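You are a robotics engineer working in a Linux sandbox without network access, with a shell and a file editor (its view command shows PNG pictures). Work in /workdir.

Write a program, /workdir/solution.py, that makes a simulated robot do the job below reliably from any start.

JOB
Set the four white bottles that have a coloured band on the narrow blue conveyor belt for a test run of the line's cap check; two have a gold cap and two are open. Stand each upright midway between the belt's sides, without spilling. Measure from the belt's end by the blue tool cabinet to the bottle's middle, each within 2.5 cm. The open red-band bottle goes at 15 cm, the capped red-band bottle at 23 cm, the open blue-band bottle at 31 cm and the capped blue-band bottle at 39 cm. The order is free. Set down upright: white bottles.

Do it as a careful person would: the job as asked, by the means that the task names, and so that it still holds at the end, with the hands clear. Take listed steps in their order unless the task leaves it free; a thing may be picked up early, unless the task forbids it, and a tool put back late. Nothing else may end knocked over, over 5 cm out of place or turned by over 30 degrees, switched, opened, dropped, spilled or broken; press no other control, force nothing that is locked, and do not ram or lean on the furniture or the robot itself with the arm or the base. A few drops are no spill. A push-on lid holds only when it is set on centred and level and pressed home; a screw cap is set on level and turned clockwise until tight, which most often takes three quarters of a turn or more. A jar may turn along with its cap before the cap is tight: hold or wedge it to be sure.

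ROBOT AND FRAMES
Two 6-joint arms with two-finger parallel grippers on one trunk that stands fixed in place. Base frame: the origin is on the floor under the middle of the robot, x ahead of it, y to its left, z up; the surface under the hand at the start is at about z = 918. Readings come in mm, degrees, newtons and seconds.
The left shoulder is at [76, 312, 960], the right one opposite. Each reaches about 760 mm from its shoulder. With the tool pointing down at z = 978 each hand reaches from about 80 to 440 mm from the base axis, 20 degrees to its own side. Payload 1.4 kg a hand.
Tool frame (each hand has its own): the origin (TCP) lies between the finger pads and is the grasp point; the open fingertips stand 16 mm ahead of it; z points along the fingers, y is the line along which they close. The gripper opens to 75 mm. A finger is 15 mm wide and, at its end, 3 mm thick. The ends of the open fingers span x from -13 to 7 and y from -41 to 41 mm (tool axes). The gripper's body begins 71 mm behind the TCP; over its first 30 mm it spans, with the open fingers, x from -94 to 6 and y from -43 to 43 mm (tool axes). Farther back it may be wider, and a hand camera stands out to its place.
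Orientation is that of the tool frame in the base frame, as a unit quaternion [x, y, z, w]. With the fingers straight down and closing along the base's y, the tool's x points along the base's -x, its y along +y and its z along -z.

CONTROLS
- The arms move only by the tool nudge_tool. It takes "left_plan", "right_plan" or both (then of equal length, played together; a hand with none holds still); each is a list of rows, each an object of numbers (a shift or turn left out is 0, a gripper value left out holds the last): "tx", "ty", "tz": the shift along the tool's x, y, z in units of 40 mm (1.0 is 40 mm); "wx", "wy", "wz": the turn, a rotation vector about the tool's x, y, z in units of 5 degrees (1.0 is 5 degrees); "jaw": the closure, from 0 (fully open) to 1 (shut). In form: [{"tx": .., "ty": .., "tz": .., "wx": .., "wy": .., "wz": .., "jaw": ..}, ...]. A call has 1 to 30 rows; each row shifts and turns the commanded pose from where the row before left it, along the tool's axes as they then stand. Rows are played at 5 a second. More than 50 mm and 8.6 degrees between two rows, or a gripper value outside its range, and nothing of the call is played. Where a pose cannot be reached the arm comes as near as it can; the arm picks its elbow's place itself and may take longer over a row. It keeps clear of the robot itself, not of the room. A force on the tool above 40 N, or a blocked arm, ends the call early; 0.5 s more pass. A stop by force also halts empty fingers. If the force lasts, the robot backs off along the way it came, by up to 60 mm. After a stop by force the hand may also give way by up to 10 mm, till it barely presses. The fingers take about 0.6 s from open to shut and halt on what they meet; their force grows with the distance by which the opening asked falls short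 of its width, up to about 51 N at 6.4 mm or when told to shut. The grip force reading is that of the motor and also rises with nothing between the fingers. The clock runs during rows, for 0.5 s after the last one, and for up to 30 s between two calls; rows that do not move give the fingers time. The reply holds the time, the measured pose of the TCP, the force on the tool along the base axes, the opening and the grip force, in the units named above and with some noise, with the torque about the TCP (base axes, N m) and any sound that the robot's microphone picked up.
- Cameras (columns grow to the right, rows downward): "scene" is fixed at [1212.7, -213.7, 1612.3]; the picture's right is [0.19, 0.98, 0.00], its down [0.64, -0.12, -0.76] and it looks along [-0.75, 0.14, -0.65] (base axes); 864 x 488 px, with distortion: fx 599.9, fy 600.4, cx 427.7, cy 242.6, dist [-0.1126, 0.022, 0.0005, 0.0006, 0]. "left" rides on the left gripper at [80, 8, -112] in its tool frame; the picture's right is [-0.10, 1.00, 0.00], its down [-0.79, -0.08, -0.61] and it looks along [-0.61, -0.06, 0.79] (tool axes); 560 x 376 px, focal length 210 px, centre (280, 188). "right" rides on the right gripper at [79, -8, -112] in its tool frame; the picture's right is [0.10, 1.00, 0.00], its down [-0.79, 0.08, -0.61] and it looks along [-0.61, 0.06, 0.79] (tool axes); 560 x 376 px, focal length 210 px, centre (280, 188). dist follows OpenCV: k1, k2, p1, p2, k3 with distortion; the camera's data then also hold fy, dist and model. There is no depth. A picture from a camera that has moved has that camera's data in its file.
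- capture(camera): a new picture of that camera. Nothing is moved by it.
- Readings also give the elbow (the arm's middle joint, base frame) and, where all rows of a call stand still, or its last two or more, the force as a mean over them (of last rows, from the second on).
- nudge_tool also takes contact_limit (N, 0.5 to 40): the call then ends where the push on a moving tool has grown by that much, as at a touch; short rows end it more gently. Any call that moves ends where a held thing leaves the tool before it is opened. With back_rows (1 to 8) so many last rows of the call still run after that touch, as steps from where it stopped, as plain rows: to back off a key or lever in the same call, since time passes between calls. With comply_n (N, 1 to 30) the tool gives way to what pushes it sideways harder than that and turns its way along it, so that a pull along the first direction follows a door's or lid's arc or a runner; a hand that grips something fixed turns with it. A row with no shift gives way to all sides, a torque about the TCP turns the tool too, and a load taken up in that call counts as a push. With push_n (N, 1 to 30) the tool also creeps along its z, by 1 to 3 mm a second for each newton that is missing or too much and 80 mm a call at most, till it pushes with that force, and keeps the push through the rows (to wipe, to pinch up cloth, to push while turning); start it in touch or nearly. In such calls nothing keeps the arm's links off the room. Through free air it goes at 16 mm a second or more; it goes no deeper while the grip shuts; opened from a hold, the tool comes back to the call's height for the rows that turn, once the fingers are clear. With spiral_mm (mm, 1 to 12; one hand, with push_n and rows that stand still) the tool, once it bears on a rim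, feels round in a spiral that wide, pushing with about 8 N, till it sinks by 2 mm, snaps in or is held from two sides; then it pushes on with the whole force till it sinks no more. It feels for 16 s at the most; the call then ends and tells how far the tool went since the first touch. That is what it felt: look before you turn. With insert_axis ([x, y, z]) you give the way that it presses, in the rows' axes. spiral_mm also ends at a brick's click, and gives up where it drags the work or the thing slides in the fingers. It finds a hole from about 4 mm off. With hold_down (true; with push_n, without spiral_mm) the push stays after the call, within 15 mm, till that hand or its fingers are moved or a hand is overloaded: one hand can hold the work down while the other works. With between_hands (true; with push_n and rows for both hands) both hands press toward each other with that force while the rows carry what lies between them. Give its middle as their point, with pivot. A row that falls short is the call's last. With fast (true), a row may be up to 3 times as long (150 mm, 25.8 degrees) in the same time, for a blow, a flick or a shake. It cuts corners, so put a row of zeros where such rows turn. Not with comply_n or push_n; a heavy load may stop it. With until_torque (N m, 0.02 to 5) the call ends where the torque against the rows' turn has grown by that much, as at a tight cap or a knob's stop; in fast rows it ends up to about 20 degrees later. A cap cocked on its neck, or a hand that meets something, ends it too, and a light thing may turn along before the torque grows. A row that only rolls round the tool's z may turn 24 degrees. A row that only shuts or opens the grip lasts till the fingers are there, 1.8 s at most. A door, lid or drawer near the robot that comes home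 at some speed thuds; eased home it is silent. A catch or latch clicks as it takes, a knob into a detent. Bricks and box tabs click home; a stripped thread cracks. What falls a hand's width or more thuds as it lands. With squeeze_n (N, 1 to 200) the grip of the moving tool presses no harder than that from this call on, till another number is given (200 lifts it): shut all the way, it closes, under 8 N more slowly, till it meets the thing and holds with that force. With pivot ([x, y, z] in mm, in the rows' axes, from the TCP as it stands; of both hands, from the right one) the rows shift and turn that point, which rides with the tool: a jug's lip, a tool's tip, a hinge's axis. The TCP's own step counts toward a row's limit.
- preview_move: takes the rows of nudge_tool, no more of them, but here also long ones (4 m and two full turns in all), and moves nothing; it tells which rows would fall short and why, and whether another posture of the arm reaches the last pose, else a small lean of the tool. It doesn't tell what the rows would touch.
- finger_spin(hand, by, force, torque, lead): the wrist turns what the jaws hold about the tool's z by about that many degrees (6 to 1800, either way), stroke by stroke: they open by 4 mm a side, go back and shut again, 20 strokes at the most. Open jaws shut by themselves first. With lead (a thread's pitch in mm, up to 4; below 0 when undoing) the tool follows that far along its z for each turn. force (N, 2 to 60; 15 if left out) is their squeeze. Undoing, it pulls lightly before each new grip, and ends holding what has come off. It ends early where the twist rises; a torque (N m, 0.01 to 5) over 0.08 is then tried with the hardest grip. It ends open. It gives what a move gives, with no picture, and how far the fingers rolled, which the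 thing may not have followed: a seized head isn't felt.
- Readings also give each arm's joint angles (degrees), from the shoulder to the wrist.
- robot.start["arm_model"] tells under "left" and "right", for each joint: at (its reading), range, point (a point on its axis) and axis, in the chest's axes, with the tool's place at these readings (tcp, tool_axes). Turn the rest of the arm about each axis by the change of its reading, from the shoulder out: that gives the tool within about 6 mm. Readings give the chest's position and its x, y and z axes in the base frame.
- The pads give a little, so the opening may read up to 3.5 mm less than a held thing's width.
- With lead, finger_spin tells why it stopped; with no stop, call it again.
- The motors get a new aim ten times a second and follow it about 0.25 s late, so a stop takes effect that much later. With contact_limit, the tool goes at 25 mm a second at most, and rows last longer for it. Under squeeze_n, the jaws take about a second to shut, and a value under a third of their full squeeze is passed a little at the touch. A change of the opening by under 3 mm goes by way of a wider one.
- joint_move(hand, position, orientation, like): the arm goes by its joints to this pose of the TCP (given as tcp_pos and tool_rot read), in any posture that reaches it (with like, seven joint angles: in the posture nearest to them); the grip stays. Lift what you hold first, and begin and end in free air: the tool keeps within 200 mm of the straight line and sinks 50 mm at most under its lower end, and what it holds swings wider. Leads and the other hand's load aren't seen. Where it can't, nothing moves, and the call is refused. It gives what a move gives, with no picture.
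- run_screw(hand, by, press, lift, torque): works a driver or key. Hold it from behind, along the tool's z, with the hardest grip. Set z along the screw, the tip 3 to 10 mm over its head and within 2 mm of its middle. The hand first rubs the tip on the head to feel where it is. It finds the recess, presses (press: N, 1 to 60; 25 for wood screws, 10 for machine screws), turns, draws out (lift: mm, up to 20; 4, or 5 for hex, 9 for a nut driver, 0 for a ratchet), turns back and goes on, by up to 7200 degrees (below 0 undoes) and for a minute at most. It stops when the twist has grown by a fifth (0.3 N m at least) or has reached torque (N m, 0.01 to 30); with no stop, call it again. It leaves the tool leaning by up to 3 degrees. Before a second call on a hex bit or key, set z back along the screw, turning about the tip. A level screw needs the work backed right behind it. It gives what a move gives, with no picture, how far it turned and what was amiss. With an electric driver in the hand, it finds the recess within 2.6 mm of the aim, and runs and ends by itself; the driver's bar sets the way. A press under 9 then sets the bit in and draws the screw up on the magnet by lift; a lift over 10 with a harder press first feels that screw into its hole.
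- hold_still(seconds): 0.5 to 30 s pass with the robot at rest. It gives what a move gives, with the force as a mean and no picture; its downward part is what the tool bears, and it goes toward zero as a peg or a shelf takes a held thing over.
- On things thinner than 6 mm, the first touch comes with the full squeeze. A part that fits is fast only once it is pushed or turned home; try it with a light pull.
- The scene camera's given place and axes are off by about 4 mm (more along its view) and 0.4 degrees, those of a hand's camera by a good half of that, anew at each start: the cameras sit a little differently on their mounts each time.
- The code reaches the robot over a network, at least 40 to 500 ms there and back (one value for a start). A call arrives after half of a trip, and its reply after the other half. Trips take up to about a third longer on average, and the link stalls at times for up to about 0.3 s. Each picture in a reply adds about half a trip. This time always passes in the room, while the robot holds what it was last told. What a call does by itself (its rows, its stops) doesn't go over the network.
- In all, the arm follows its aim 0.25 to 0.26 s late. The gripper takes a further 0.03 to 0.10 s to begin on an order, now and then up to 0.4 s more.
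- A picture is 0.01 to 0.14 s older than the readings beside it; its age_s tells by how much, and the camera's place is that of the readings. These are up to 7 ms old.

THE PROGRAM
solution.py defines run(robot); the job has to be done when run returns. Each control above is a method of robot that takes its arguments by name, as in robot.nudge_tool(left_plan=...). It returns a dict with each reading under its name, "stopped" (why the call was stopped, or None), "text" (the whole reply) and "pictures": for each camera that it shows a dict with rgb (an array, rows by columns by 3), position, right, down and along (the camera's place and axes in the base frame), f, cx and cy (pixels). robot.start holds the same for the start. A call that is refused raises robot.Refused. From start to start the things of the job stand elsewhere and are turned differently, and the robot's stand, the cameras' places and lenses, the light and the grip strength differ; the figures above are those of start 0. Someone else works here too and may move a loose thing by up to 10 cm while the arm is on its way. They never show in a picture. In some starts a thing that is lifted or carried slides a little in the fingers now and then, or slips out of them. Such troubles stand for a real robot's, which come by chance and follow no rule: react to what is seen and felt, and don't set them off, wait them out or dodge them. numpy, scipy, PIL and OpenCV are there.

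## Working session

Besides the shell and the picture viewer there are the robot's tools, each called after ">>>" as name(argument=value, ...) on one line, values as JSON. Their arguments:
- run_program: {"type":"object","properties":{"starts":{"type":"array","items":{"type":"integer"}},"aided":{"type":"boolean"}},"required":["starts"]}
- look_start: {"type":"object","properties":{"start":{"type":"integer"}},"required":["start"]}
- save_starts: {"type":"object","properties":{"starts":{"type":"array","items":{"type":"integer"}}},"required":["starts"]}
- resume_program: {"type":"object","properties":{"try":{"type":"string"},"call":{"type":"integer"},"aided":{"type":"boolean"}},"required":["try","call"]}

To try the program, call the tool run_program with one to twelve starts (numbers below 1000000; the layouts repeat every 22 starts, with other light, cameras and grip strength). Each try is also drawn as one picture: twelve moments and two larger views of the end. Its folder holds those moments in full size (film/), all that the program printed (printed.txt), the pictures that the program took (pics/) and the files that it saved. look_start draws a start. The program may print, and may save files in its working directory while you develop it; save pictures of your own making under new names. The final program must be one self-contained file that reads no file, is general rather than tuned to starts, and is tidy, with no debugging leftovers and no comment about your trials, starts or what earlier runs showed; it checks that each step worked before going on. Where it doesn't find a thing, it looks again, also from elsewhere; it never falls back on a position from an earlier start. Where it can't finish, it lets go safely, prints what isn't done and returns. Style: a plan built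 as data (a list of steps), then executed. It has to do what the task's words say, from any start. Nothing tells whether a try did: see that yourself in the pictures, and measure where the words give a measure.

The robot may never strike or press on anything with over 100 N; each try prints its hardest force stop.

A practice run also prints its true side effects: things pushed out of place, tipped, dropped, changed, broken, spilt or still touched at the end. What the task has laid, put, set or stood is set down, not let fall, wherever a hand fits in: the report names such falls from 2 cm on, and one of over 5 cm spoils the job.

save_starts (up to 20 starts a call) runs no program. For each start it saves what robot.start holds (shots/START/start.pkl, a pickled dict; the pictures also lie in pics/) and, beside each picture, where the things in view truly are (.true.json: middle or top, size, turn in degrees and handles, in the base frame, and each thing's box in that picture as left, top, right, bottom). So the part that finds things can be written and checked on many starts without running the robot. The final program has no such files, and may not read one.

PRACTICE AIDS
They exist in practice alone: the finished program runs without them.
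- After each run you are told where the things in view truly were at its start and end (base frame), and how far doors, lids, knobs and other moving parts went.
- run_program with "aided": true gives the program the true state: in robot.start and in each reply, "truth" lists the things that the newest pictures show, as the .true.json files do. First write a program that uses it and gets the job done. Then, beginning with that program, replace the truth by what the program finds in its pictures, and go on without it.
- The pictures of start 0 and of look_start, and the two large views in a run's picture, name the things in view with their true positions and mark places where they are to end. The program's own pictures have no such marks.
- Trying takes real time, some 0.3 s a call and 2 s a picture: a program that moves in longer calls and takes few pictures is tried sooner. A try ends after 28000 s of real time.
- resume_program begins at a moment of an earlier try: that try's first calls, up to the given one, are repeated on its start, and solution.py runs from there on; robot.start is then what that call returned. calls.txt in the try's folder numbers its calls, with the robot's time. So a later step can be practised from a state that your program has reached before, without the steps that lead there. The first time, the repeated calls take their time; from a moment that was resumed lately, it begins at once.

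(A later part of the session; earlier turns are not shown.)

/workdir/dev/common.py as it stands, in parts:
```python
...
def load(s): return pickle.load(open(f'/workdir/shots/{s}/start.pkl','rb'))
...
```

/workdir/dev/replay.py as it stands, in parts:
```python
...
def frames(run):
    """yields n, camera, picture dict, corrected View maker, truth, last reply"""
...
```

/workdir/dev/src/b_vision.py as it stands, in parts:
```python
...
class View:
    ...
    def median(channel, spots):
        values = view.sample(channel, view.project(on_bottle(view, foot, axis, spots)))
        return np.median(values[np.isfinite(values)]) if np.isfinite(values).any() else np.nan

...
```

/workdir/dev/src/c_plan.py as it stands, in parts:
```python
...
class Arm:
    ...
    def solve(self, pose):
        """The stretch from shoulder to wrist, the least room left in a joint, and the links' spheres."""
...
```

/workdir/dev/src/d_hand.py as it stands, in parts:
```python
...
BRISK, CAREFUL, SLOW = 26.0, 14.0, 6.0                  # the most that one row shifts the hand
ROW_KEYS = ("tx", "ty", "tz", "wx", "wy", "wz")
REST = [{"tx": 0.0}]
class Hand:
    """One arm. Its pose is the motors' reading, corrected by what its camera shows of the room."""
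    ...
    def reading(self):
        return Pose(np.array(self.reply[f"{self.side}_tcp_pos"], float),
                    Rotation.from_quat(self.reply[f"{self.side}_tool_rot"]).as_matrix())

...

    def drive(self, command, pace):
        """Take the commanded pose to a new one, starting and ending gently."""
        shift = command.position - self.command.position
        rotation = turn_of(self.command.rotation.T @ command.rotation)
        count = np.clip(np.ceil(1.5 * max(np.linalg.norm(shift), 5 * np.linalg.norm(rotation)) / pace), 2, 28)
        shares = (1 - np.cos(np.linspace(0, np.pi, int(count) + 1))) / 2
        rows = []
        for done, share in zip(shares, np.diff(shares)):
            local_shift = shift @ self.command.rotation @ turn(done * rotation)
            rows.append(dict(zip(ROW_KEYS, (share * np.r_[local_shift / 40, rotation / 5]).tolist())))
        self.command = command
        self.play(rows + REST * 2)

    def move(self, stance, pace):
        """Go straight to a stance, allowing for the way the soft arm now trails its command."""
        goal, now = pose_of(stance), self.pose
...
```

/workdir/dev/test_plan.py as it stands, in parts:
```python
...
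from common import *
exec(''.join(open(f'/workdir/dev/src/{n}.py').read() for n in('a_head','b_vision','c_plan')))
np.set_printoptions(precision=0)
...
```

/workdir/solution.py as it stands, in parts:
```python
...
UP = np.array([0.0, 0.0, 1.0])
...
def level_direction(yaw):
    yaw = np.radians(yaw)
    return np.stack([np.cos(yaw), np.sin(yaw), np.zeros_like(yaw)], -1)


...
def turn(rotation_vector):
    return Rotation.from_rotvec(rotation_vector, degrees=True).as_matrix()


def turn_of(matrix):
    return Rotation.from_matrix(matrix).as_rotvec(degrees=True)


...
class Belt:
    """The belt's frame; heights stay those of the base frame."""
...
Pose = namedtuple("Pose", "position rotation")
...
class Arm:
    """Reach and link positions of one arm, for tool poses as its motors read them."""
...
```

View /workdir/dev/v.png

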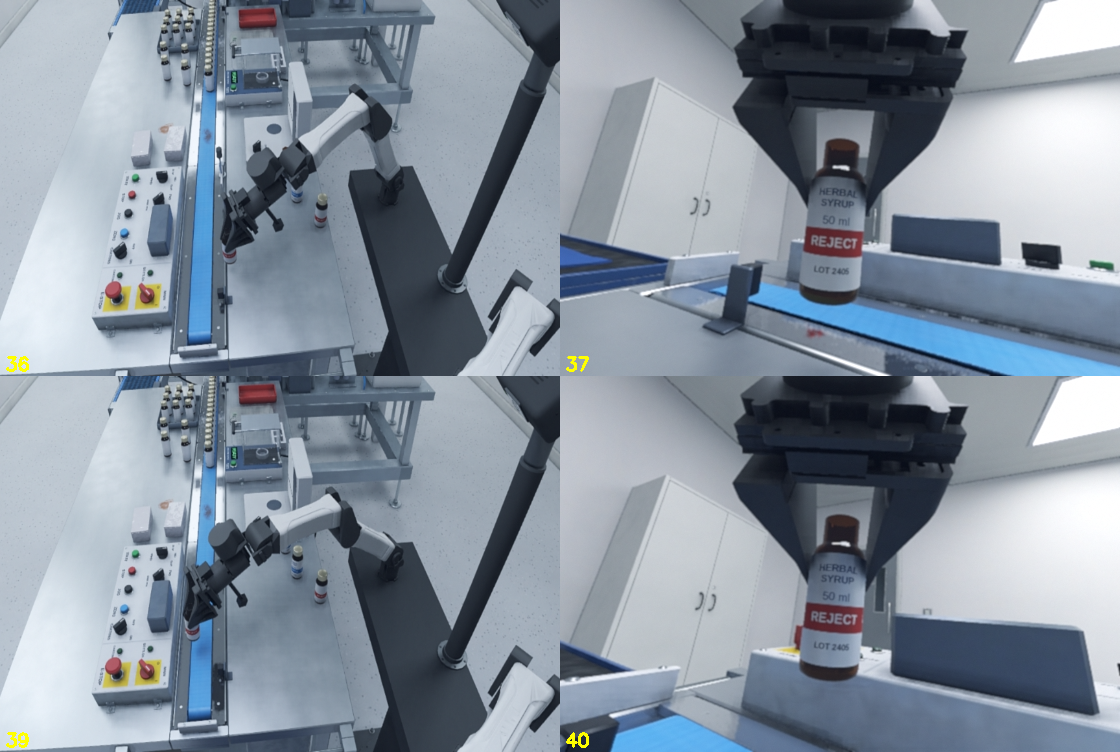

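```bash
cd /workdir; cat > dev/swing.py <<'E'
"""how far the hand moves between the reply of a move and the next hand picture"""
import sys;sys.path.insert(0,'/workdir/dev')
from replay import *
rows=[]
for pre in sys.argv[1:]:
  for run in sorted(glob.glob(f'/workdir/runs/{pre}*')):
    name=run.split('/')[-1]
    L=pickle.load(open(run+'/log.pkl','rb'));pics=[p for p in sorted(glob.glob(run+'/pics/*.png')) if not os.path.basename(p).startswith('000')]
    i=0;last=prev=None;mount=None;D=[]
    for n,a,k,r in L:
        if a!='capture': prev,last,lk=last,r,k;continue
        p=pics[i];i+=1;c=k['camera']
        if c=='scene' or not prev: continue
        j=json.load(open(p[:-4]+'.json'));R=Rotation.from_quat(last[c+'_tool_rot']).as_matrix();A=np.array([j['right'],j['down'],j['along']])
        D.append((n,np.array(j['position']),A,np.array(last[c+'_tcp_pos']),R,np.array(last[c+'_joint angles']),np.array(prev[c+'_joint angles']),len(lk[c+'_plan']),np.linalg.norm(np.array(last[c+'_tcp_pos'])-prev[c+'_tcp_pos'])))
    m=np.median([(d[1]-d[3])@d[4] for d in D],0);M=np.median([d[2]@d[4] for d in D],0)
    for n,p,A,t,R,q,q0,nr,ds in D:
        R2=np.linalg.solve(A,M);e=p-R2@m-t
        rows.append((np.linalg.norm(e),name,n,e.round(1),q[[1,3]],q0[[1,3]],nr,round(ds)))
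E=np.array([r[0] for r in rows]);print(len(E),np.percentile(E,[50,75,90,95,99]).round(1))
for r in sorted(rows,key=lambda r:-r[0])[:22]: print(*r[1:])
E
python dev/swing.py 010 011; cat runs/011_start106/pics/0*_left.json | head -c 900
```

```text
765 [0.5 0.7 1.  1.2 1.6]
010_start14 40 [ 3.3  1.2 16.6] [65.5 22.4] [32.6 75.2] 11 90
011_start109 206 [ 1.6  1.  -0.4] [  2.1 109.5] [  7.1 109.4] 5 27
011_start109 203 [ 1.6  0.9 -0.1] [  7.1 109.4] [  7.7 114.5] 11 20
011_start109 196 [1.4 1.  0. ] [  6.4 111.7] [  4.6 105.7] 9 48
011_start105 28 [-0.9  1.5  0. ] [21.9 78.7] [21.9 79. ] 4 2
011_start108 58 [0.7 1.5 0. ] [33.  65.9] [42.3 62.3] 9 67
011_start105 21 [-0.9  1.3  0.2] [22.4 85.8] [24.3 73. ] 9 59
010_start9 56 [ 0.7 -1.5  0.1] [43.6 48.1] [43.7 50.2] 5 10
011_start109 187 [1.3 0.8 0.3] [ 8.9 84. ] [-16.3  99.7] 13 100
011_start109 192 [1.3 0.9 0. ] [  4.6 105.8] [ 7.  95.8] 6 18
011_start109 199 [ 1.2  0.9 -0.3] [  7.5 114. ] [  6.4 111.7] 7 17
010_start14 218 [ 1.1 -1.  -0.1] [-18.6 126.2] [-17.3 119.2] 5 16
010_start19 140 [-0.6  1.3  0.2] [54.9 48.6] [54.7 49.3] 5 1
011_start105 25 [-0.9  1.1  0.1] [21.9 79. ] [21.9 86.3] 11 32
011_start104 199 [-0.8 -0.7  1. ] [  5.8 112. ] [  6.2 117.2] 11 15
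010_start19 232 [-0.5  1.4  0.1] [ -1.3 129.5] [ -3.3 131.1] 5 9
010_start9 60 [ 0.6 -1.3  0.1] [34.7 58.2] [43.6 48. ] 8 47
011_start103 102 [-1.2  0.7 -0. ] [44.9 59.3] [44.9 54.2] 8 24
011_start103 116 [-1.   1.  -0.1] [33.6 69.6] [43.1 65.8] 9 68
010_start9 43 [ 0.6 -1.2 -0.1] [44.  40.7] [17.8 81.5] 14 106
010_start19 144 [-0.6  1.2  0.1] [43.6 62.3] [54.9 48.1] 8 51
010_start9 46 [ 0.6 -1.2 -0.1] [48.7 37.5] [44.  40.7] 10 29
{"position": [227.3, 307.2, 1144.3], "right": [0.1045, 0.9945, -0.0046], "down": [0.7863, -0.0799, 0.6127], "along": [0.6089, -0.0677, -0.7903], "f": 209.9, "cx": 280.0, "cy": 188.0, "age_s": 0.032}{"position": [114.0, 328.2, 1187.2], "right": [-0.2843, 0.9568, 0.0603], "down": [0.2994, 0.0289, 0.9537], "along": [0.9108, 0.2892, -0.2947], "f": 209.9, "cx": 280.0, "cy": 188.0, "age_s": 0.022}{"position": [231.7, 354.4, 1069.0], "right": [-0.2604, 0.9648, 0.0389], "down": [0.0596, -0.0241, 0.998], "along": [0.9637, 0.2622, -0.0511], "f": 209.9, "cx": 280.0, "cy": 188.0, "age_s": 0.033}{"position": [256.8, 362.6, 1005.5], "right": [-0.2702, 0.9614, 0.052], "down": [-0.1019, -0.0823, 0.9913], "along": [0.9574, 0.2626, 0.1202], "f": 209.9, "cx": 280.0, "cy": 188.0, "age_s": 0.036}{"position": [298.5, 377.8, 964.9], "right": [-0.2733, 0.9603, 0.0562], "down": [-0.116, -0.0909, 0.9891], "along"
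```

```bash
cd /workdir; cat > dev/joint4.py <<'E'
import sys,glob,pickle,re,numpy as np
for pre in sys.argv[1:]:
  for run in sorted(glob.glob(f'/workdir/runs/{pre}*')):
    L=pickle.load(open(run+'/log.pkl','rb'));T=open(run+'/trace.txt').read()
    lag={int(m[1]):np.array(m[2].split(),float) for m in re.finditer(r'drive #(\d+) .*? lag \[(.*?)\]',T)}
    prev=None;out=[];mn=999
    for n,a,k,r in L:
        if a!='nudge_tool': continue
        c='left' if 'left_plan' in k else 'right';q=np.array(r[c+'_joint angles'])
        mn=min(mn,q[3])
        if prev is not None and q[3]<33 and abs(q[3]-prev[3])>8: out.append(f"#{n}:{prev[3]:.0f}->{q[3]:.0f}/{len(k[c+'_plan'])-2}r z{lag.get(n,[0,0,0])[2]:.0f}")
        prev=q
    print(run.split('/')[-1],'min',mn,' '.join(out))
E
python dev/joint4.py 009 010 011; head -45 runs/010_start14/calls.txt | tail -14 | cut -c1-150; grep "== approach" runs/010_start14/trace.txt
```

```text
009_start19 min 18.1 #107:40->24/7r z-8 #114:18->28/4r z-21 #129:35->19/4r z-24 #131:21->30/3r z-12 #184:83->25/12r z-11
009_start29 min 35.0 
009_start3 min 25.4 #65:58->26/7r z0
009_start5 min 30.0 #181:59->30/7r z4
010_start10 min 21.1 #112:50->21/7r z5
010_start11 min 33.6 
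010_start12 min 31.7 #41:42->32/8r z-6
010_start14 min 18.6 #38:75->22/9r z-42 #70:47->27/4r z-4
010_start19 min 18.3 #40:33->23/7r z-5 #184:39->27/7r z-8 #246:82->28/12r z-13
010_start29 min 36.8 
010_start7 min 27.8 #112:55->28/6r z2
010_start9 min 25.6 #152:81->30/11r z-9 #171:56->26/8r z2
011_start103 min 37.1 
011_start104 min 34.9 
011_start105 min 34.2 
011_start106 min 20.7 #186:43->26/5r z-6
011_start108 min 37.0 
011_start109 min 35.3 
32 50.0 s nudge_tool
33 50.1 s capture
34 50.4 s capture
35 54.4 s nudge_tool
36 54.5 s capture
37 54.9 s capture
38 58.6 s nudge_tool
39 58.7 s capture
40 59.0 s capture
41 61.4 s nudge_tool
42 64.0 s nudge_tool
43 65.7 s nudge_tool
44 67.1 s nudge_tool
45 68.5 s nudge_tool
== approach ro (59, 2) [453.7 -57.8 977.   11.7  27.5] [679.3 -41.6 979.   22.7  27.5] [148.   0. 920.]
== approach rc (50, 3) [ 327.2 -162.4  968.    27.3   30. ] [ 679.8 -121.3  970.    22.1   30. ] [228.   0. 920.]
== approach bc (59, 2) [ 384.  -258.6  977.     7.3   30. ] [ 677.8 -283.4  979.   -28.4   30. ] [388.   0. 920.]
== approach bo (59, 2) [ 408.1 -361.7  977.   -39.9   30. ] [ 678.5 -202.3  979.     3.    30. ] [308.   0. 920.]
```

```bash
cd /workdir; python - <<'E'
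import pickle
L=pickle.load(open('/workdir/runs/010_start14/log.pkl','rb'))
k=[k for n,a,k,r in L if n==38][0]
open('solution.py','w').write(f'''
ROWS={k['right_plan']!r}
def show(r): print(r['t'],r['right_tcp_pos'],r['right_joint angles'][1:5],r['right_ft_force'],[l for l in r['text'].split(chr(10)) if not l.startswith(('left','right','t:','chest','truth'))])
def run(robot):
    show(robot.nudge_tool(right_plan=ROWS))
    for i in range(10): show(robot.nudge_tool(right_plan=[{{"tx":0.0}}]))
    show(robot.hold_still(seconds=3))
''')
E
```

```text
(no output)
```

>>> resume_program(try="010_start14", call=37)

```text
start 14: the program ran to its end; ended at 69 s after 12 calls; force stops 0; side effects: reject bottle is still touched; picture: runs/012_start14/film.png
truly, at the start (base frame, mm): sample bottle middle [410.0, -369.0, 964.0], turned -140.0 degrees; belt's tail end top [680.0, -190.0, 920.0], turned -180.0 degrees; sample bottle middle [385.0, -267.0, 964.0], turned 133.0 degrees; reject bottle middle [327.0, -172.0, 964.0], turned 57.0 degrees; reject bottle middle [454.0, -65.0, 964.0], turned -71.0 degrees; gold cap middle [385.0, -267.0, 1007.0], turned 133.0 degrees; stop gate middle [622.0, -356.0, 981.0], turned to 0.0 degrees (shut 0.0, open 90.0); inspection lamp switch middle [500.0, -462.0, 951.0], turned to 0.0 degrees (shut 0.0, open 90.0); gold cap middle [327.0, -172.0, 1007.0], turned 57.0 degrees; speed dial middle [805.0, -325.0, 986.0], turned to 45.0 degrees (shut 0.0, open 90.0); direction switch middle [805.0, -235.0, 986.0], turned to 0.0 degrees (shut 0.0, open 90.0); microfibre cloth middle [549.0, 599.0, 893.0]; white carton middle [790.0, -530.0, 938.0], turned 177.0 degrees; start button middle [893.0, -335.0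, 982.0], slid to -0.0 (shut 0.0, open 4.0); stop button middle [893.0, -270.0, 982.0], slid to -0.0 (shut 0.0, open 4.0); jog button middle [893.0, -205.0, 982.0], slid to -0.0 (shut 0.0, open 4.0)
truly, at the end (base frame, mm): belt's tail end top [680.0, -190.0, 920.0], turned -180.0 degrees; sample bottle middle [385.0, -267.0, 964.0], turned 133.0 degrees; reject bottle middle [327.0, -172.0, 964.0], turned 57.0 degrees; reject bottle middle [677.0, -51.0, 974.0], turned -61.0 degrees; main switch middle [805.0, 40.0, 985.0], turned to 90.0 degrees (shut 0.0, open 90.0); carton belt switch middle [891.0, -80.0, 986.0], turned to 0.0 degrees (shut 0.0, open 90.0); emergency stop middle [881.0, 40.0, 1005.0], slid to 0.0 (shut 0.0, open 8.0); direction switch middle [805.0, -235.0, 986.0], turned to 0.0 degrees (shut 0.0, open 90.0); counter reset button middle [893.0, -140.0, 982.0], slid to -0.0 (shut 0.0, open 4.0); jog button middle [893.0, -205.0, 982.0], slid to -0.0 (shut 0.0, open 4.0); speed dial middle [805.0, -325.0, 986.0], turned to 45.0 degrees (shut 0.0, open 90.0); stop button middle [893.0, -270.0, 982.0], slid to -0.0 (shut 0.0, open 4.0); stop gate middle [622.0, -356.0, 981.0], turned to 0.0 degrees (shut 0.0, open 90.0); start button middle [893.0, -335.0, 982.0], slid to -0.0 (shut 0.0, open 4.0); gold cap middle [385.0, -267.0, 1007.0], turned 133.0 degrees; microfibre cloth middle [549.0, 599.0, 893.0]
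truly, parts that move: stop gate turns from 0 (shut) to 90 (open) degrees: 0 at the start, 0 to 0 on the way, 0 at the end; inspection lamp switch turns from 0 (shut) to 90 (open) degrees: 0 at the start, 0 to 0 on the way, 0 at the end; speed dial turns from 0 (shut) to 90 (open) degrees: 45 at the start, 45 to 45 on the way, 45 at the end; direction switch turns from 0 (shut) to 90 (open) degrees: 0 at the start, 0 to 0 on the way, 0 at the end; start button slides from 0 (shut) to 4 (open) mm: -0 at the start, -0 to -0 on the way, -0 at the end; stop button slides from 0 (shut) to 4 (open) mm: -0 at the start, -0 to -0 on the way, -0 at the end; jog button slides from 0 (shut) to 4 (open) mm: -0 at the start, -0 to -0 on the way, -0 at the end; main switch turns from 0 (shut) to 90 (open) degrees: 90 at the start, 90 to 90 on the way, 90 at the end
57.6 [690.4, -52.6, 979.9] [63.5, 0.0, 24.4, 34.8] [11.2, 5.0, 1.2] []
58.4 [691.8, -51.9, 981.1] [64.2, 0.0, 23.1, 35.0] [10.6, 3.9, -0.8] []
59.2 [691.2, -52.3, 978.2] [64.2, 0.0, 23.5, 35.0] [11.1, 4.0, -0.5] []
60.0 [691.2, -52.4, 978.3] [64.1, 0.0, 23.5, 35.0] [9.3, 4.8, -0.3] []
60.8 [691.2, -52.4, 978.3] [64.1, 0.0, 23.6, 35.0] [10.0, 4.4, -1.0] []
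61.6 [691.2, -52.4, 978.4] [64.1, 0.0, 23.6, 35.0] [9.8, 3.9, -0.3] []
62.5 [691.2, -52.5, 978.4] [64.1, 0.0, 23.6, 35.0] [10.1, 4.1, 0.0] []
63.3 [691.2, -52.5, 978.5] [64.1, 0.0, 23.6, 35.0] [9.4, 4.8, 0.1] []
64.1 [691.2, -52.5, 978.5] [64.1, 0.0, 23.6, 35.0] [9.9, 3.5, -1.1] []
64.9 [691.2, -52.6, 978.5] [64.1, 0.0, 23.6, 35.0] [9.4, 4.9, 0.1] []
65.7 [691.2, -52.6, 978.6] [64.1, 0.0, 23.6, 35.0] [9.4, 4.4, -1.1] []
69.3 [691.3, -52.8, 978.7] [64.0, 0.0, 23.7, 35.0] [10.1, 3.6, 0.4] []
```

```bash
cd /workdir; python - <<'E'
import sys;sys.path.insert(0,'/workdir/dev')
from replay import *
F=frames('010_start14')
for n in (36,37,39,40,56,57):
    j=json.load(open(F[n]['path'][:-4]+'.json'));print(n,j.get('age_s'),j['position'],j['along'])
ims=[cv2.resize(cv2.imread(F[n]['path'])[120:440,230:600],None,fx=1.7,fy=1.7) for n in (39,56)]
cv2.imwrite('dev/v.png',np.hstack(ims))
E
ls runs/010_start14 runs/010_start14/film
```

```text
36 0.104 [537.8, 608.2, 1791.3] [-0.0741, -0.7195, -0.6905]
37 0.094 [478.8, -108.9, 992.8] [0.9246, 0.3603, 0.1234]
39 0.111 [537.8, 608.2, 1791.3] [-0.0741, -0.7195, -0.6905]
40 0.094 [568.1, -112.9, 975.3] [0.8976, 0.4302, 0.0959]
56 0.111 [537.8, 608.2, 1791.3] [-0.0741, -0.7195, -0.6905]
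57 0.105 [557.5, -118.2, 955.9] [0.8938, 0.4345, 0.1107]
runs/010_start14:
calls.txt
film
film.png
log.pkl
pics
printed.txt
solution.py
trace.txt

runs/010_start14/film:
00_0s.png
01_46s.png
02_84s.png
03_141s.png
04_200s.png
05_234s.png
06_260s.png
07_285s.png
08_326s.png
09_349s.png
10_371s.png
11_391s.png
```

View /workdir/dev/v.png

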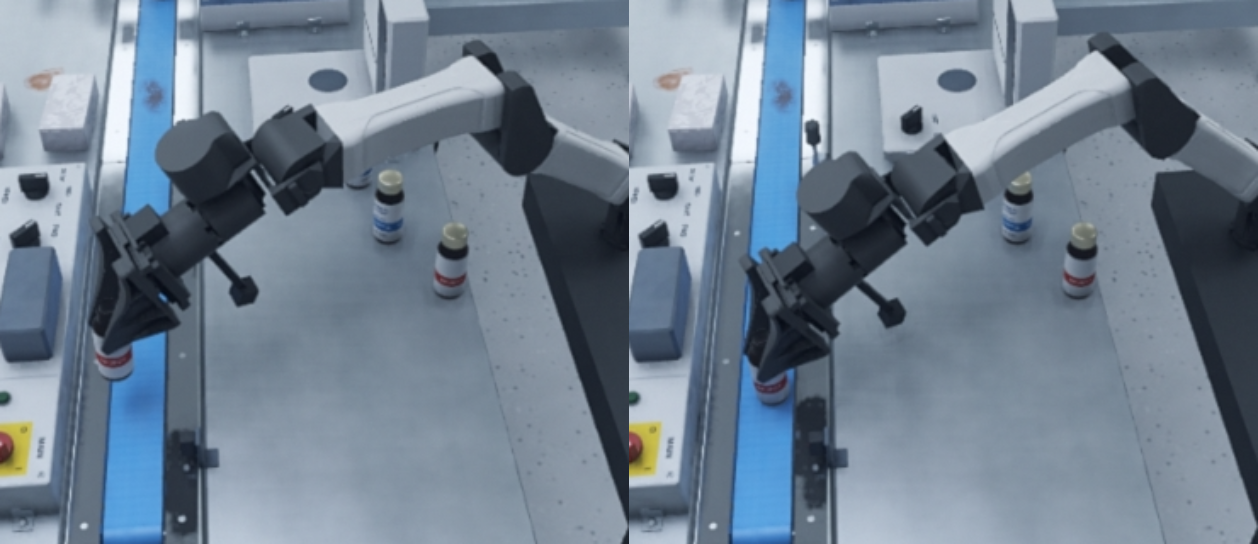

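```bash
cd /workdir; python - <<'E'
import pickle
L=pickle.load(open('/workdir/runs/010_start14/log.pkl','rb'))
k=[k for n,a,k,r in L if n==38][0]
open('solution.py','w').write(f'''
import time,numpy as np
ROWS={k['right_plan']!r}
BACK=[{{a:-b for a,b in r.items()}} for r in ROWS[:-2][::-1]]+ROWS[-2:]
def s(r): return f"z{{r['right_tcp_pos'][2]:.0f}} e{{r['right_joint angles'][3]:.0f}} f{{r['right_ft_force'][0]:.0f}}"+('R' if any('reach' in a for a in r) else '')
def out(d,up=0):
    p=np.radians(27)
    return [{{'tz':(d*np.cos(p)-up*np.sin(p))/80,'tx':(-d*np.sin(p)-up*np.cos(p))/80}}]*2
def run(robot):
    time.sleep(0.95)
    for i,(d,up) in enumerate([(0,0),(0,0),(0,0),(1,0),(1,0),(1,0),(-3,30),(1,0),(1,0),(1,0),(1,0),(1,0),(1,0)]):
        if d or up: robot.nudge_tool(right_plan=out(d,up))
        print(i,d,up,s(robot.nudge_tool(right_plan=ROWS)),'|',*[s(robot.nudge_tool(right_plan=[{{"tx":0.0}}]))+' |' for _ in range(4)])
        robot.nudge_tool(right_plan=BACK)
''')
E
```

```text
(no output)
```

>>> resume_program(try="010_start14", call=37)

```text
start 14: the program ran to its end; ended at 181 s after 88 calls; force stops 0; side effects: reject bottle is still touched; picture: runs/013_start14/film.png
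truly, at the start (base frame, mm): sample bottle middle [410.0, -369.0, 964.0], turned -140.0 degrees; belt's tail end top [680.0, -190.0, 920.0], turned -180.0 degrees; sample bottle middle [385.0, -267.0, 964.0], turned 133.0 degrees; reject bottle middle [327.0, -172.0, 964.0], turned 57.0 degrees; reject bottle middle [454.0, -65.0, 964.0], turned -71.0 degrees; gold cap middle [385.0, -267.0, 1007.0], turned 133.0 degrees; stop gate middle [622.0, -356.0, 981.0], turned to 0.0 degrees (shut 0.0, open 90.0); inspection lamp switch middle [500.0, -462.0, 951.0], turned to 0.0 degrees (shut 0.0, open 90.0); gold cap middle [327.0, -172.0, 1007.0], turned 57.0 degrees; speed dial middle [805.0, -325.0, 986.0], turned to 45.0 degrees (shut 0.0, open 90.0); direction switch middle [805.0, -235.0, 986.0], turned to 0.0 degrees (shut 0.0, open 90.0); microfibre cloth middle [549.0, 599.0, 893.0]; white carton middle [790.0, -530.0, 938.0], turned 177.0 degrees; start button middle [893.0, -335.0, 982.0], slid to -0.0 (shut 0.0, open 4.0); stop button middle [893.0, -270.0, 982.0], slid to -0.0 (shut 0.0, open 4.0); jog button middle [893.0, -205.0, 982.0], slid to -0.0 (shut 0.0, open 4.0)
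truly, at the end (base frame, mm): sample bottle middle [410.0, -369.0, 964.0], turned -140.0 degrees; belt's tail end top [680.0, -190.0, 920.0], turned -180.0 degrees; sample bottle middle [385.0, -267.0, 964.0], turned 133.0 degrees; reject bottle middle [327.0, -172.0, 964.0], turned 57.0 degrees; reject bottle middle [569.0, -82.0, 968.0], turned -64.0 degrees; gold cap middle [327.0, -172.0, 1007.0], turned 57.0 degrees; main switch middle [805.0, 40.0, 985.0], turned to 90.0 degrees (shut 0.0, open 90.0); direction switch middle [805.0, -235.0, 986.0], turned to 0.0 degrees (shut 0.0, open 90.0); stop gate middle [622.0, -356.0, 981.0], turned to 0.0 degrees (shut 0.0, open 90.0); carton belt switch middle [891.0, -80.0, 986.0], turned to 0.0 degrees (shut 0.0, open 90.0); counter reset button middle [893.0, -140.0, 982.0], slid to -0.0 (shut 0.0, open 4.0); emergency stop middle [881.0, 40.0, 1005.0], slid to 0.0 (shut 0.0, open 8.0); speed dial middle [805.0, -325.0, 986.0], turned to 45.0 degrees (shut 0.0, open 90.0); jog button middle [893.0, -205.0, 982.0], slid to -0.0 (shut 0.0, open 4.0); microfibre cloth middle [549.0, 599.0, 893.0]; stop button middle [893.0, -270.0, 982.0], slid to -0.0 (shut 0.0, open 4.0)
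truly, parts that move: stop gate turns from 0 (shut) to 90 (open) degrees: 0 at the start, 0 to 0 on the way, 0 at the end; inspection lamp switch turns from 0 (shut) to 90 (open) degrees: 0 at the start, 0 to 0 on the way, 0 at the end; speed dial turns from 0 (shut) to 90 (open) degrees: 45 at the start, 45 to 45 on the way, 45 at the end; direction switch turns from 0 (shut) to 90 (open) degrees: 0 at the start, 0 to 0 on the way, 0 at the end; start button slides from 0 (shut) to 4 (open) mm: -0 at the start, -0 to -0 on the way, -0 at the end; stop button slides from 0 (shut) to 4 (open) mm: -0 at the start, -0 to -0 on the way, -0 at the end; jog button slides from 0 (shut) to 4 (open) mm: -0 at the start, -0 to -0 on the way, -0 at the end; main switch turns from 0 (shut) to 90 (open) degrees: 90 at the start, 90 to 90 on the way, 90 at the end
0 0 0 z983 e23 f10 | z995 e22 f6 | z991 e23 f6 | z991 e23 f6 | z991 e23 f7 |
1 0 0 z968 e23 f12 | z981 e22 f10 | z978 e23 f9 | z978 e23 f10 | z978 e23 f10 |
2 0 0 z972 e22 f12 | z980 e22 f11 | z978 e23 f10 | z978 e23 f10 | z978 e23 f10 |
3 1 0 z973 e22 f10 | z983 e22 f10 | z980 e22 f9 | z980 e22 f9 | z980 e22 f8 |
4 1 0 z970 e22 f10 | z981 e22 f10 | z978 e23 f10 | z978 e23 f10 | z978 e23 f10 |
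5 1 0 z968 e20 f9 | z985 e20 f8 | z985 e20 f7 | z982 e20 f7 | z982 e20 f8 |
6 -3 30 z1010 e16 f1R | z1022 e16 f2 | z1018 e16 f2 | z1018 e16 f2 | z1018 e16 f2 |
7 1 0 z999 e17 f5 | z1042 e16 f2 | z1039 e16 f-0 | z1038 e16 f0 | z1038 e16 f1 |
8 1 0 z1005 e16 f4 | z1014 e16 f4 | z1010 e17 f4 | z1010 e17 f4 | z1010 e17 f3 |
9 1 0 z997 e18 f6 | z1012 e18 f5 | z1013 e18 f5 | z1010 e18 f6 | z1010 e18 f3 |
10 1 0 z998 e19 f8 | z1013 e19 f8 | z1013 e19 f6 | z1010 e19 f7 | z1010 e19 f7 |
11 1 0 z996 e17 f4 | z1009 e17 f5 | z1006 e17 f5 | z1006 e17 f5 | z1006 e17 f6 |
12 1 0 z1002 e18 f6R | z1014 e18 f4 | z1014 e18 f6 | z1010 e18 f5 | z1010 e18 f6 |
```

```bash
cd /workdir; python - <<'E'
import re
p='dev/src/d_hand.py';s=open(p).read()
old=s[s.index('    def drive('):s.index('        rows = []\n')]
new='''    def drive(self, command, pace):
        """Take the commanded pose to a new one, starting and ending gently.

        Near full stretch the elbow has much farther to go than the hand, and then it sets the pace.
        """
        shift = command.position - self.command.position
        rotation = turn_of(self.command.rotation.T @ command.rotation)
        way = np.linspace(0, 1, 51)[:, None]
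        links = self.arm.solve(Pose(self.command.position + way * shift, self.command.rotation @ turn(way * rotation)))[2]
        efforts = np.maximum(ELBOW_WEIGHT * np.linalg.norm(np.diff(links, axis=0), axis=-1).max(-1),
                             max(np.linalg.norm(shift), 5 * np.linalg.norm(rotation), 0.1) / 50)
        count = int(np.clip(np.ceil(1.5 * efforts.sum() / pace), 2, 28))
        eased = (1 - np.cos(np.linspace(0, np.pi, count + 1))) / 2
        shares = np.interp(eased * efforts.sum(), np.r_[0, efforts.cumsum()], way[:, 0])
'''
s=s.replace(old,new).replace('ROW_KEYS =','ELBOW_WEIGHT = 1.0\nROW_KEYS =',1)
open(p,'w').write(s)
import pickle
L=pickle.load(open('/workdir/runs/010_start14/log.pkl','rb'))
r=[r for n,a,k,r in L if n==35][0]
st=pickle.load(open('shots/14/start.pkl','rb'))
src=''.join(open(f'dev/src/{n}.py').read() for n in('a_head','b_vision','c_plan','d_hand'))
open('solution.py','w').write(src+f'''
def s(r): return f"z{{r['right_tcp_pos'][2]:.0f}} e{{r['right_joint angles'][3]:.0f}}"+('R' if any('reach' in a for a in r) else '')
def run(robot):
    global ELBOW_WEIGHT
    h=Hand.__new__(Hand);h.robot=robot;h.side='right';h.arm=Arm({{'arm_model':{{'right':{{'point':{[list(map(float,st['arm_model']['right']['point'][0]))]!r}}}}},'chest position':{list(map(float,st['chest position']))!r}}},'right')
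    h.reply=robot.nudge_tool(right_plan=REST)
    A=Belt([0,0],-90).axes
    h.command=Pose(h.reading.position-np.array([1.2,5.5,-7.1])@A,h.reading.rotation@turn([.5,1.3,.1]).T)
    a=Pose(h.command.position+25*UP,h.command.rotation);h.drive(a,SLOW)
    o=level_direction(np.array(23.))
    for st in (515,511,507):
        b=Pose(np.array([695.3,-52,1030.]),turn([0,0,4.4])@a.rotation)
        while h.arm.solve(b)[0]>st: b=Pose(b.position-.2*o,b.rotation)
        for ELBOW_WEIGHT in (0,1,1.5,2.5):
            t=h.reply['t'];h.drive(b,CAREFUL)
            print(st,ELBOW_WEIGHT,round(h.reply['t']-t,1),s(h.reply),'|',*[s(robot.nudge_tool(right_plan=REST))+' |' for _ in range(3)],end=' back ')
            h.drive(a,CAREFUL);print(round(h.reading.position[2]-a.position[2]),round(robot.nudge_tool(right_plan=REST)['right_tcp_pos'][2]-a.position[2]))
''')
E
```

```text
(no output)
```

>>> resume_program(try="010_start14", call=37)

```text
start 14: the program ran to its end; ended at 200 s after 74 calls; force stops 0; side effects: reject bottle is still touched; picture: runs/014_start14/film.png
truly, at the start (base frame, mm): sample bottle middle [410.0, -369.0, 964.0], turned -140.0 degrees; belt's tail end top [680.0, -190.0, 920.0], turned -180.0 degrees; sample bottle middle [385.0, -267.0, 964.0], turned 133.0 degrees; reject bottle middle [327.0, -172.0, 964.0], turned 57.0 degrees; reject bottle middle [454.0, -65.0, 964.0], turned -71.0 degrees; gold cap middle [385.0, -267.0, 1007.0], turned 133.0 degrees; stop gate middle [622.0, -356.0, 981.0], turned to 0.0 degrees (shut 0.0, open 90.0); inspection lamp switch middle [500.0, -462.0, 951.0], turned to 0.0 degrees (shut 0.0, open 90.0); gold cap middle [327.0, -172.0, 1007.0], turned 57.0 degrees; speed dial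 middle [805.0, -325.0, 986.0], turned to 45.0 degrees (shut 0.0, open 90.0); direction switch middle [805.0, -235.0, 986.0], turned to 0.0 degrees (shut 0.0, open 90.0); microfibre cloth middle [549.0, 599.0, 893.0]; white carton middle [790.0, -530.0, 938.0], turned 177.0 degrees; start button middle [893.0, -335.0, 982.0], slid to -0.0 (shut 0.0, open 4.0); stop button middle [893.0, -270.0, 982.0], slid to -0.0 (shut 0.0, open 4.0); jog button middle [893.0, -205.0, 982.0], slid to -0.0 (shut 0.0, open 4.0)
truly, at the end (base frame, mm): sample bottle middle [410.0, -369.0, 964.0], turned -140.0 degrees; belt's tail end top [680.0, -190.0, 920.0], turned -180.0 degrees; sample bottle middle [385.0, -267.0, 964.0], turned 133.0 degrees; reject bottle middle [327.0, -172.0, 964.0], turned 57.0 degrees; reject bottle middle [601.0, -56.0, 1019.0], turned -64.0 degrees; main switch middle [805.0, 40.0, 985.0], turned to 90.0 degrees (shut 0.0, open 90.0); direction switch middle [805.0, -235.0, 986.0], turned to 0.0 degrees (shut 0.0, open 90.0); carton belt switch middle [891.0, -80.0, 986.0], turned to 0.0 degrees (shut 0.0, open 90.0); emergency stop middle [881.0, 40.0, 1005.0], slid to 0.0 (shut 0.0, open 8.0); gold cap middle [327.0, -172.0, 1007.0], turned 57.0 degrees; gold cap middle [385.0, -267.0, 1007.0], turned 133.0 degrees; stop gate middle [622.0, -356.0, 981.0], turned to 0.0 degrees (shut 0.0, open 90.0); counter reset button middle [893.0, -140.0, 982.0], slid to -0.0 (shut 0.0, open 4.0); jog button middle [893.0, -205.0, 982.0], slid to -0.0 (shut 0.0, open 4.0); speed dial middle [805.0, -325.0, 986.0], turned to 45.0 degrees (shut 0.0, open 90.0); stop button middle [893.0, -270.0, 982.0], slid to -0.0 (shut 0.0, open 4.0)
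truly, parts that move: stop gate turns from 0 (shut) to 90 (open) degrees: 0 at the start, 0 to 0 on the way, 0 at the end; inspection lamp switch turns from 0 (shut) to 90 (open) degrees: 0 at the start, 0 to 0 on the way, 0 at the end; speed dial turns from 0 (shut) to 90 (open) degrees: 45 at the start, 45 to 45 on the way, 45 at the end; direction switch turns from 0 (shut) to 90 (open) degrees: 0 at the start, 0 to 0 on the way, 0 at the end; start button slides from 0 (shut) to 4 (open) mm: -0 at the start, -0 to -0 on the way, -0 at the end; stop button slides from 0 (shut) to 4 (open) mm: -0 at the start, -0 to -0 on the way, -0 at the end; jog button slides from 0 (shut) to 4 (open) mm: -0 at the start, -0 to -0 on the way, -0 at the end; main switch turns from 0 (shut) to 90 (open) degrees: 90 at the start, 90 to 90 on the way, 90 at the end
515 0 2.7 z992 e21 | z1006 e21 | z1006 e21 | z1003 e21 | back -17 -17
515 1 4.6 z1022 e22 | z1018 e22 | z1018 e22 | z1018 e22 | back -32 -28
515 1.5 6.3 z1018 e18 | z1012 e19 | z1012 e19 | z1012 e19 | back -27 -27
515 2.5 7.5 z1019 e21 | z1018 e21 | z1018 e21 | z1018 e21 | back -18 -18
511 0 3.4 z1021 e28 | z1018 e29 | z1018 e28 | z1018 e28 | back -29 -29
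511 1 4.2 z1030 e30 | z1031 e29 | z1030 e29 | z1030 e29 | back -15 -15
511 1.5 5.4 z1025 e30 | z1025 e30 | z1025 e30 | z1025 e30 | back -17 -17
511 2.5 7.5 z1029 e27 | z1029 e27 | z1029 e27 | z1028 e27 | back -16 -16
507 0 3.3 z1031 e36 | z1031 e36 | z1031 e36 | z1031 e36 | back -17 -17
507 1 4.0 z1027 e34 | z1027 e34 | z1027 e34 | z1027 e34 | back -18 -18
507 1.5 5.0 z1024 e37 | z1024 e37 | z1024 e37 | z1024 e37 | back -17 -17
507 2.5 7.1 z1025 e36 | z1025 e36 | z1025 e36 | z1025 e36 | back -17 -17
```

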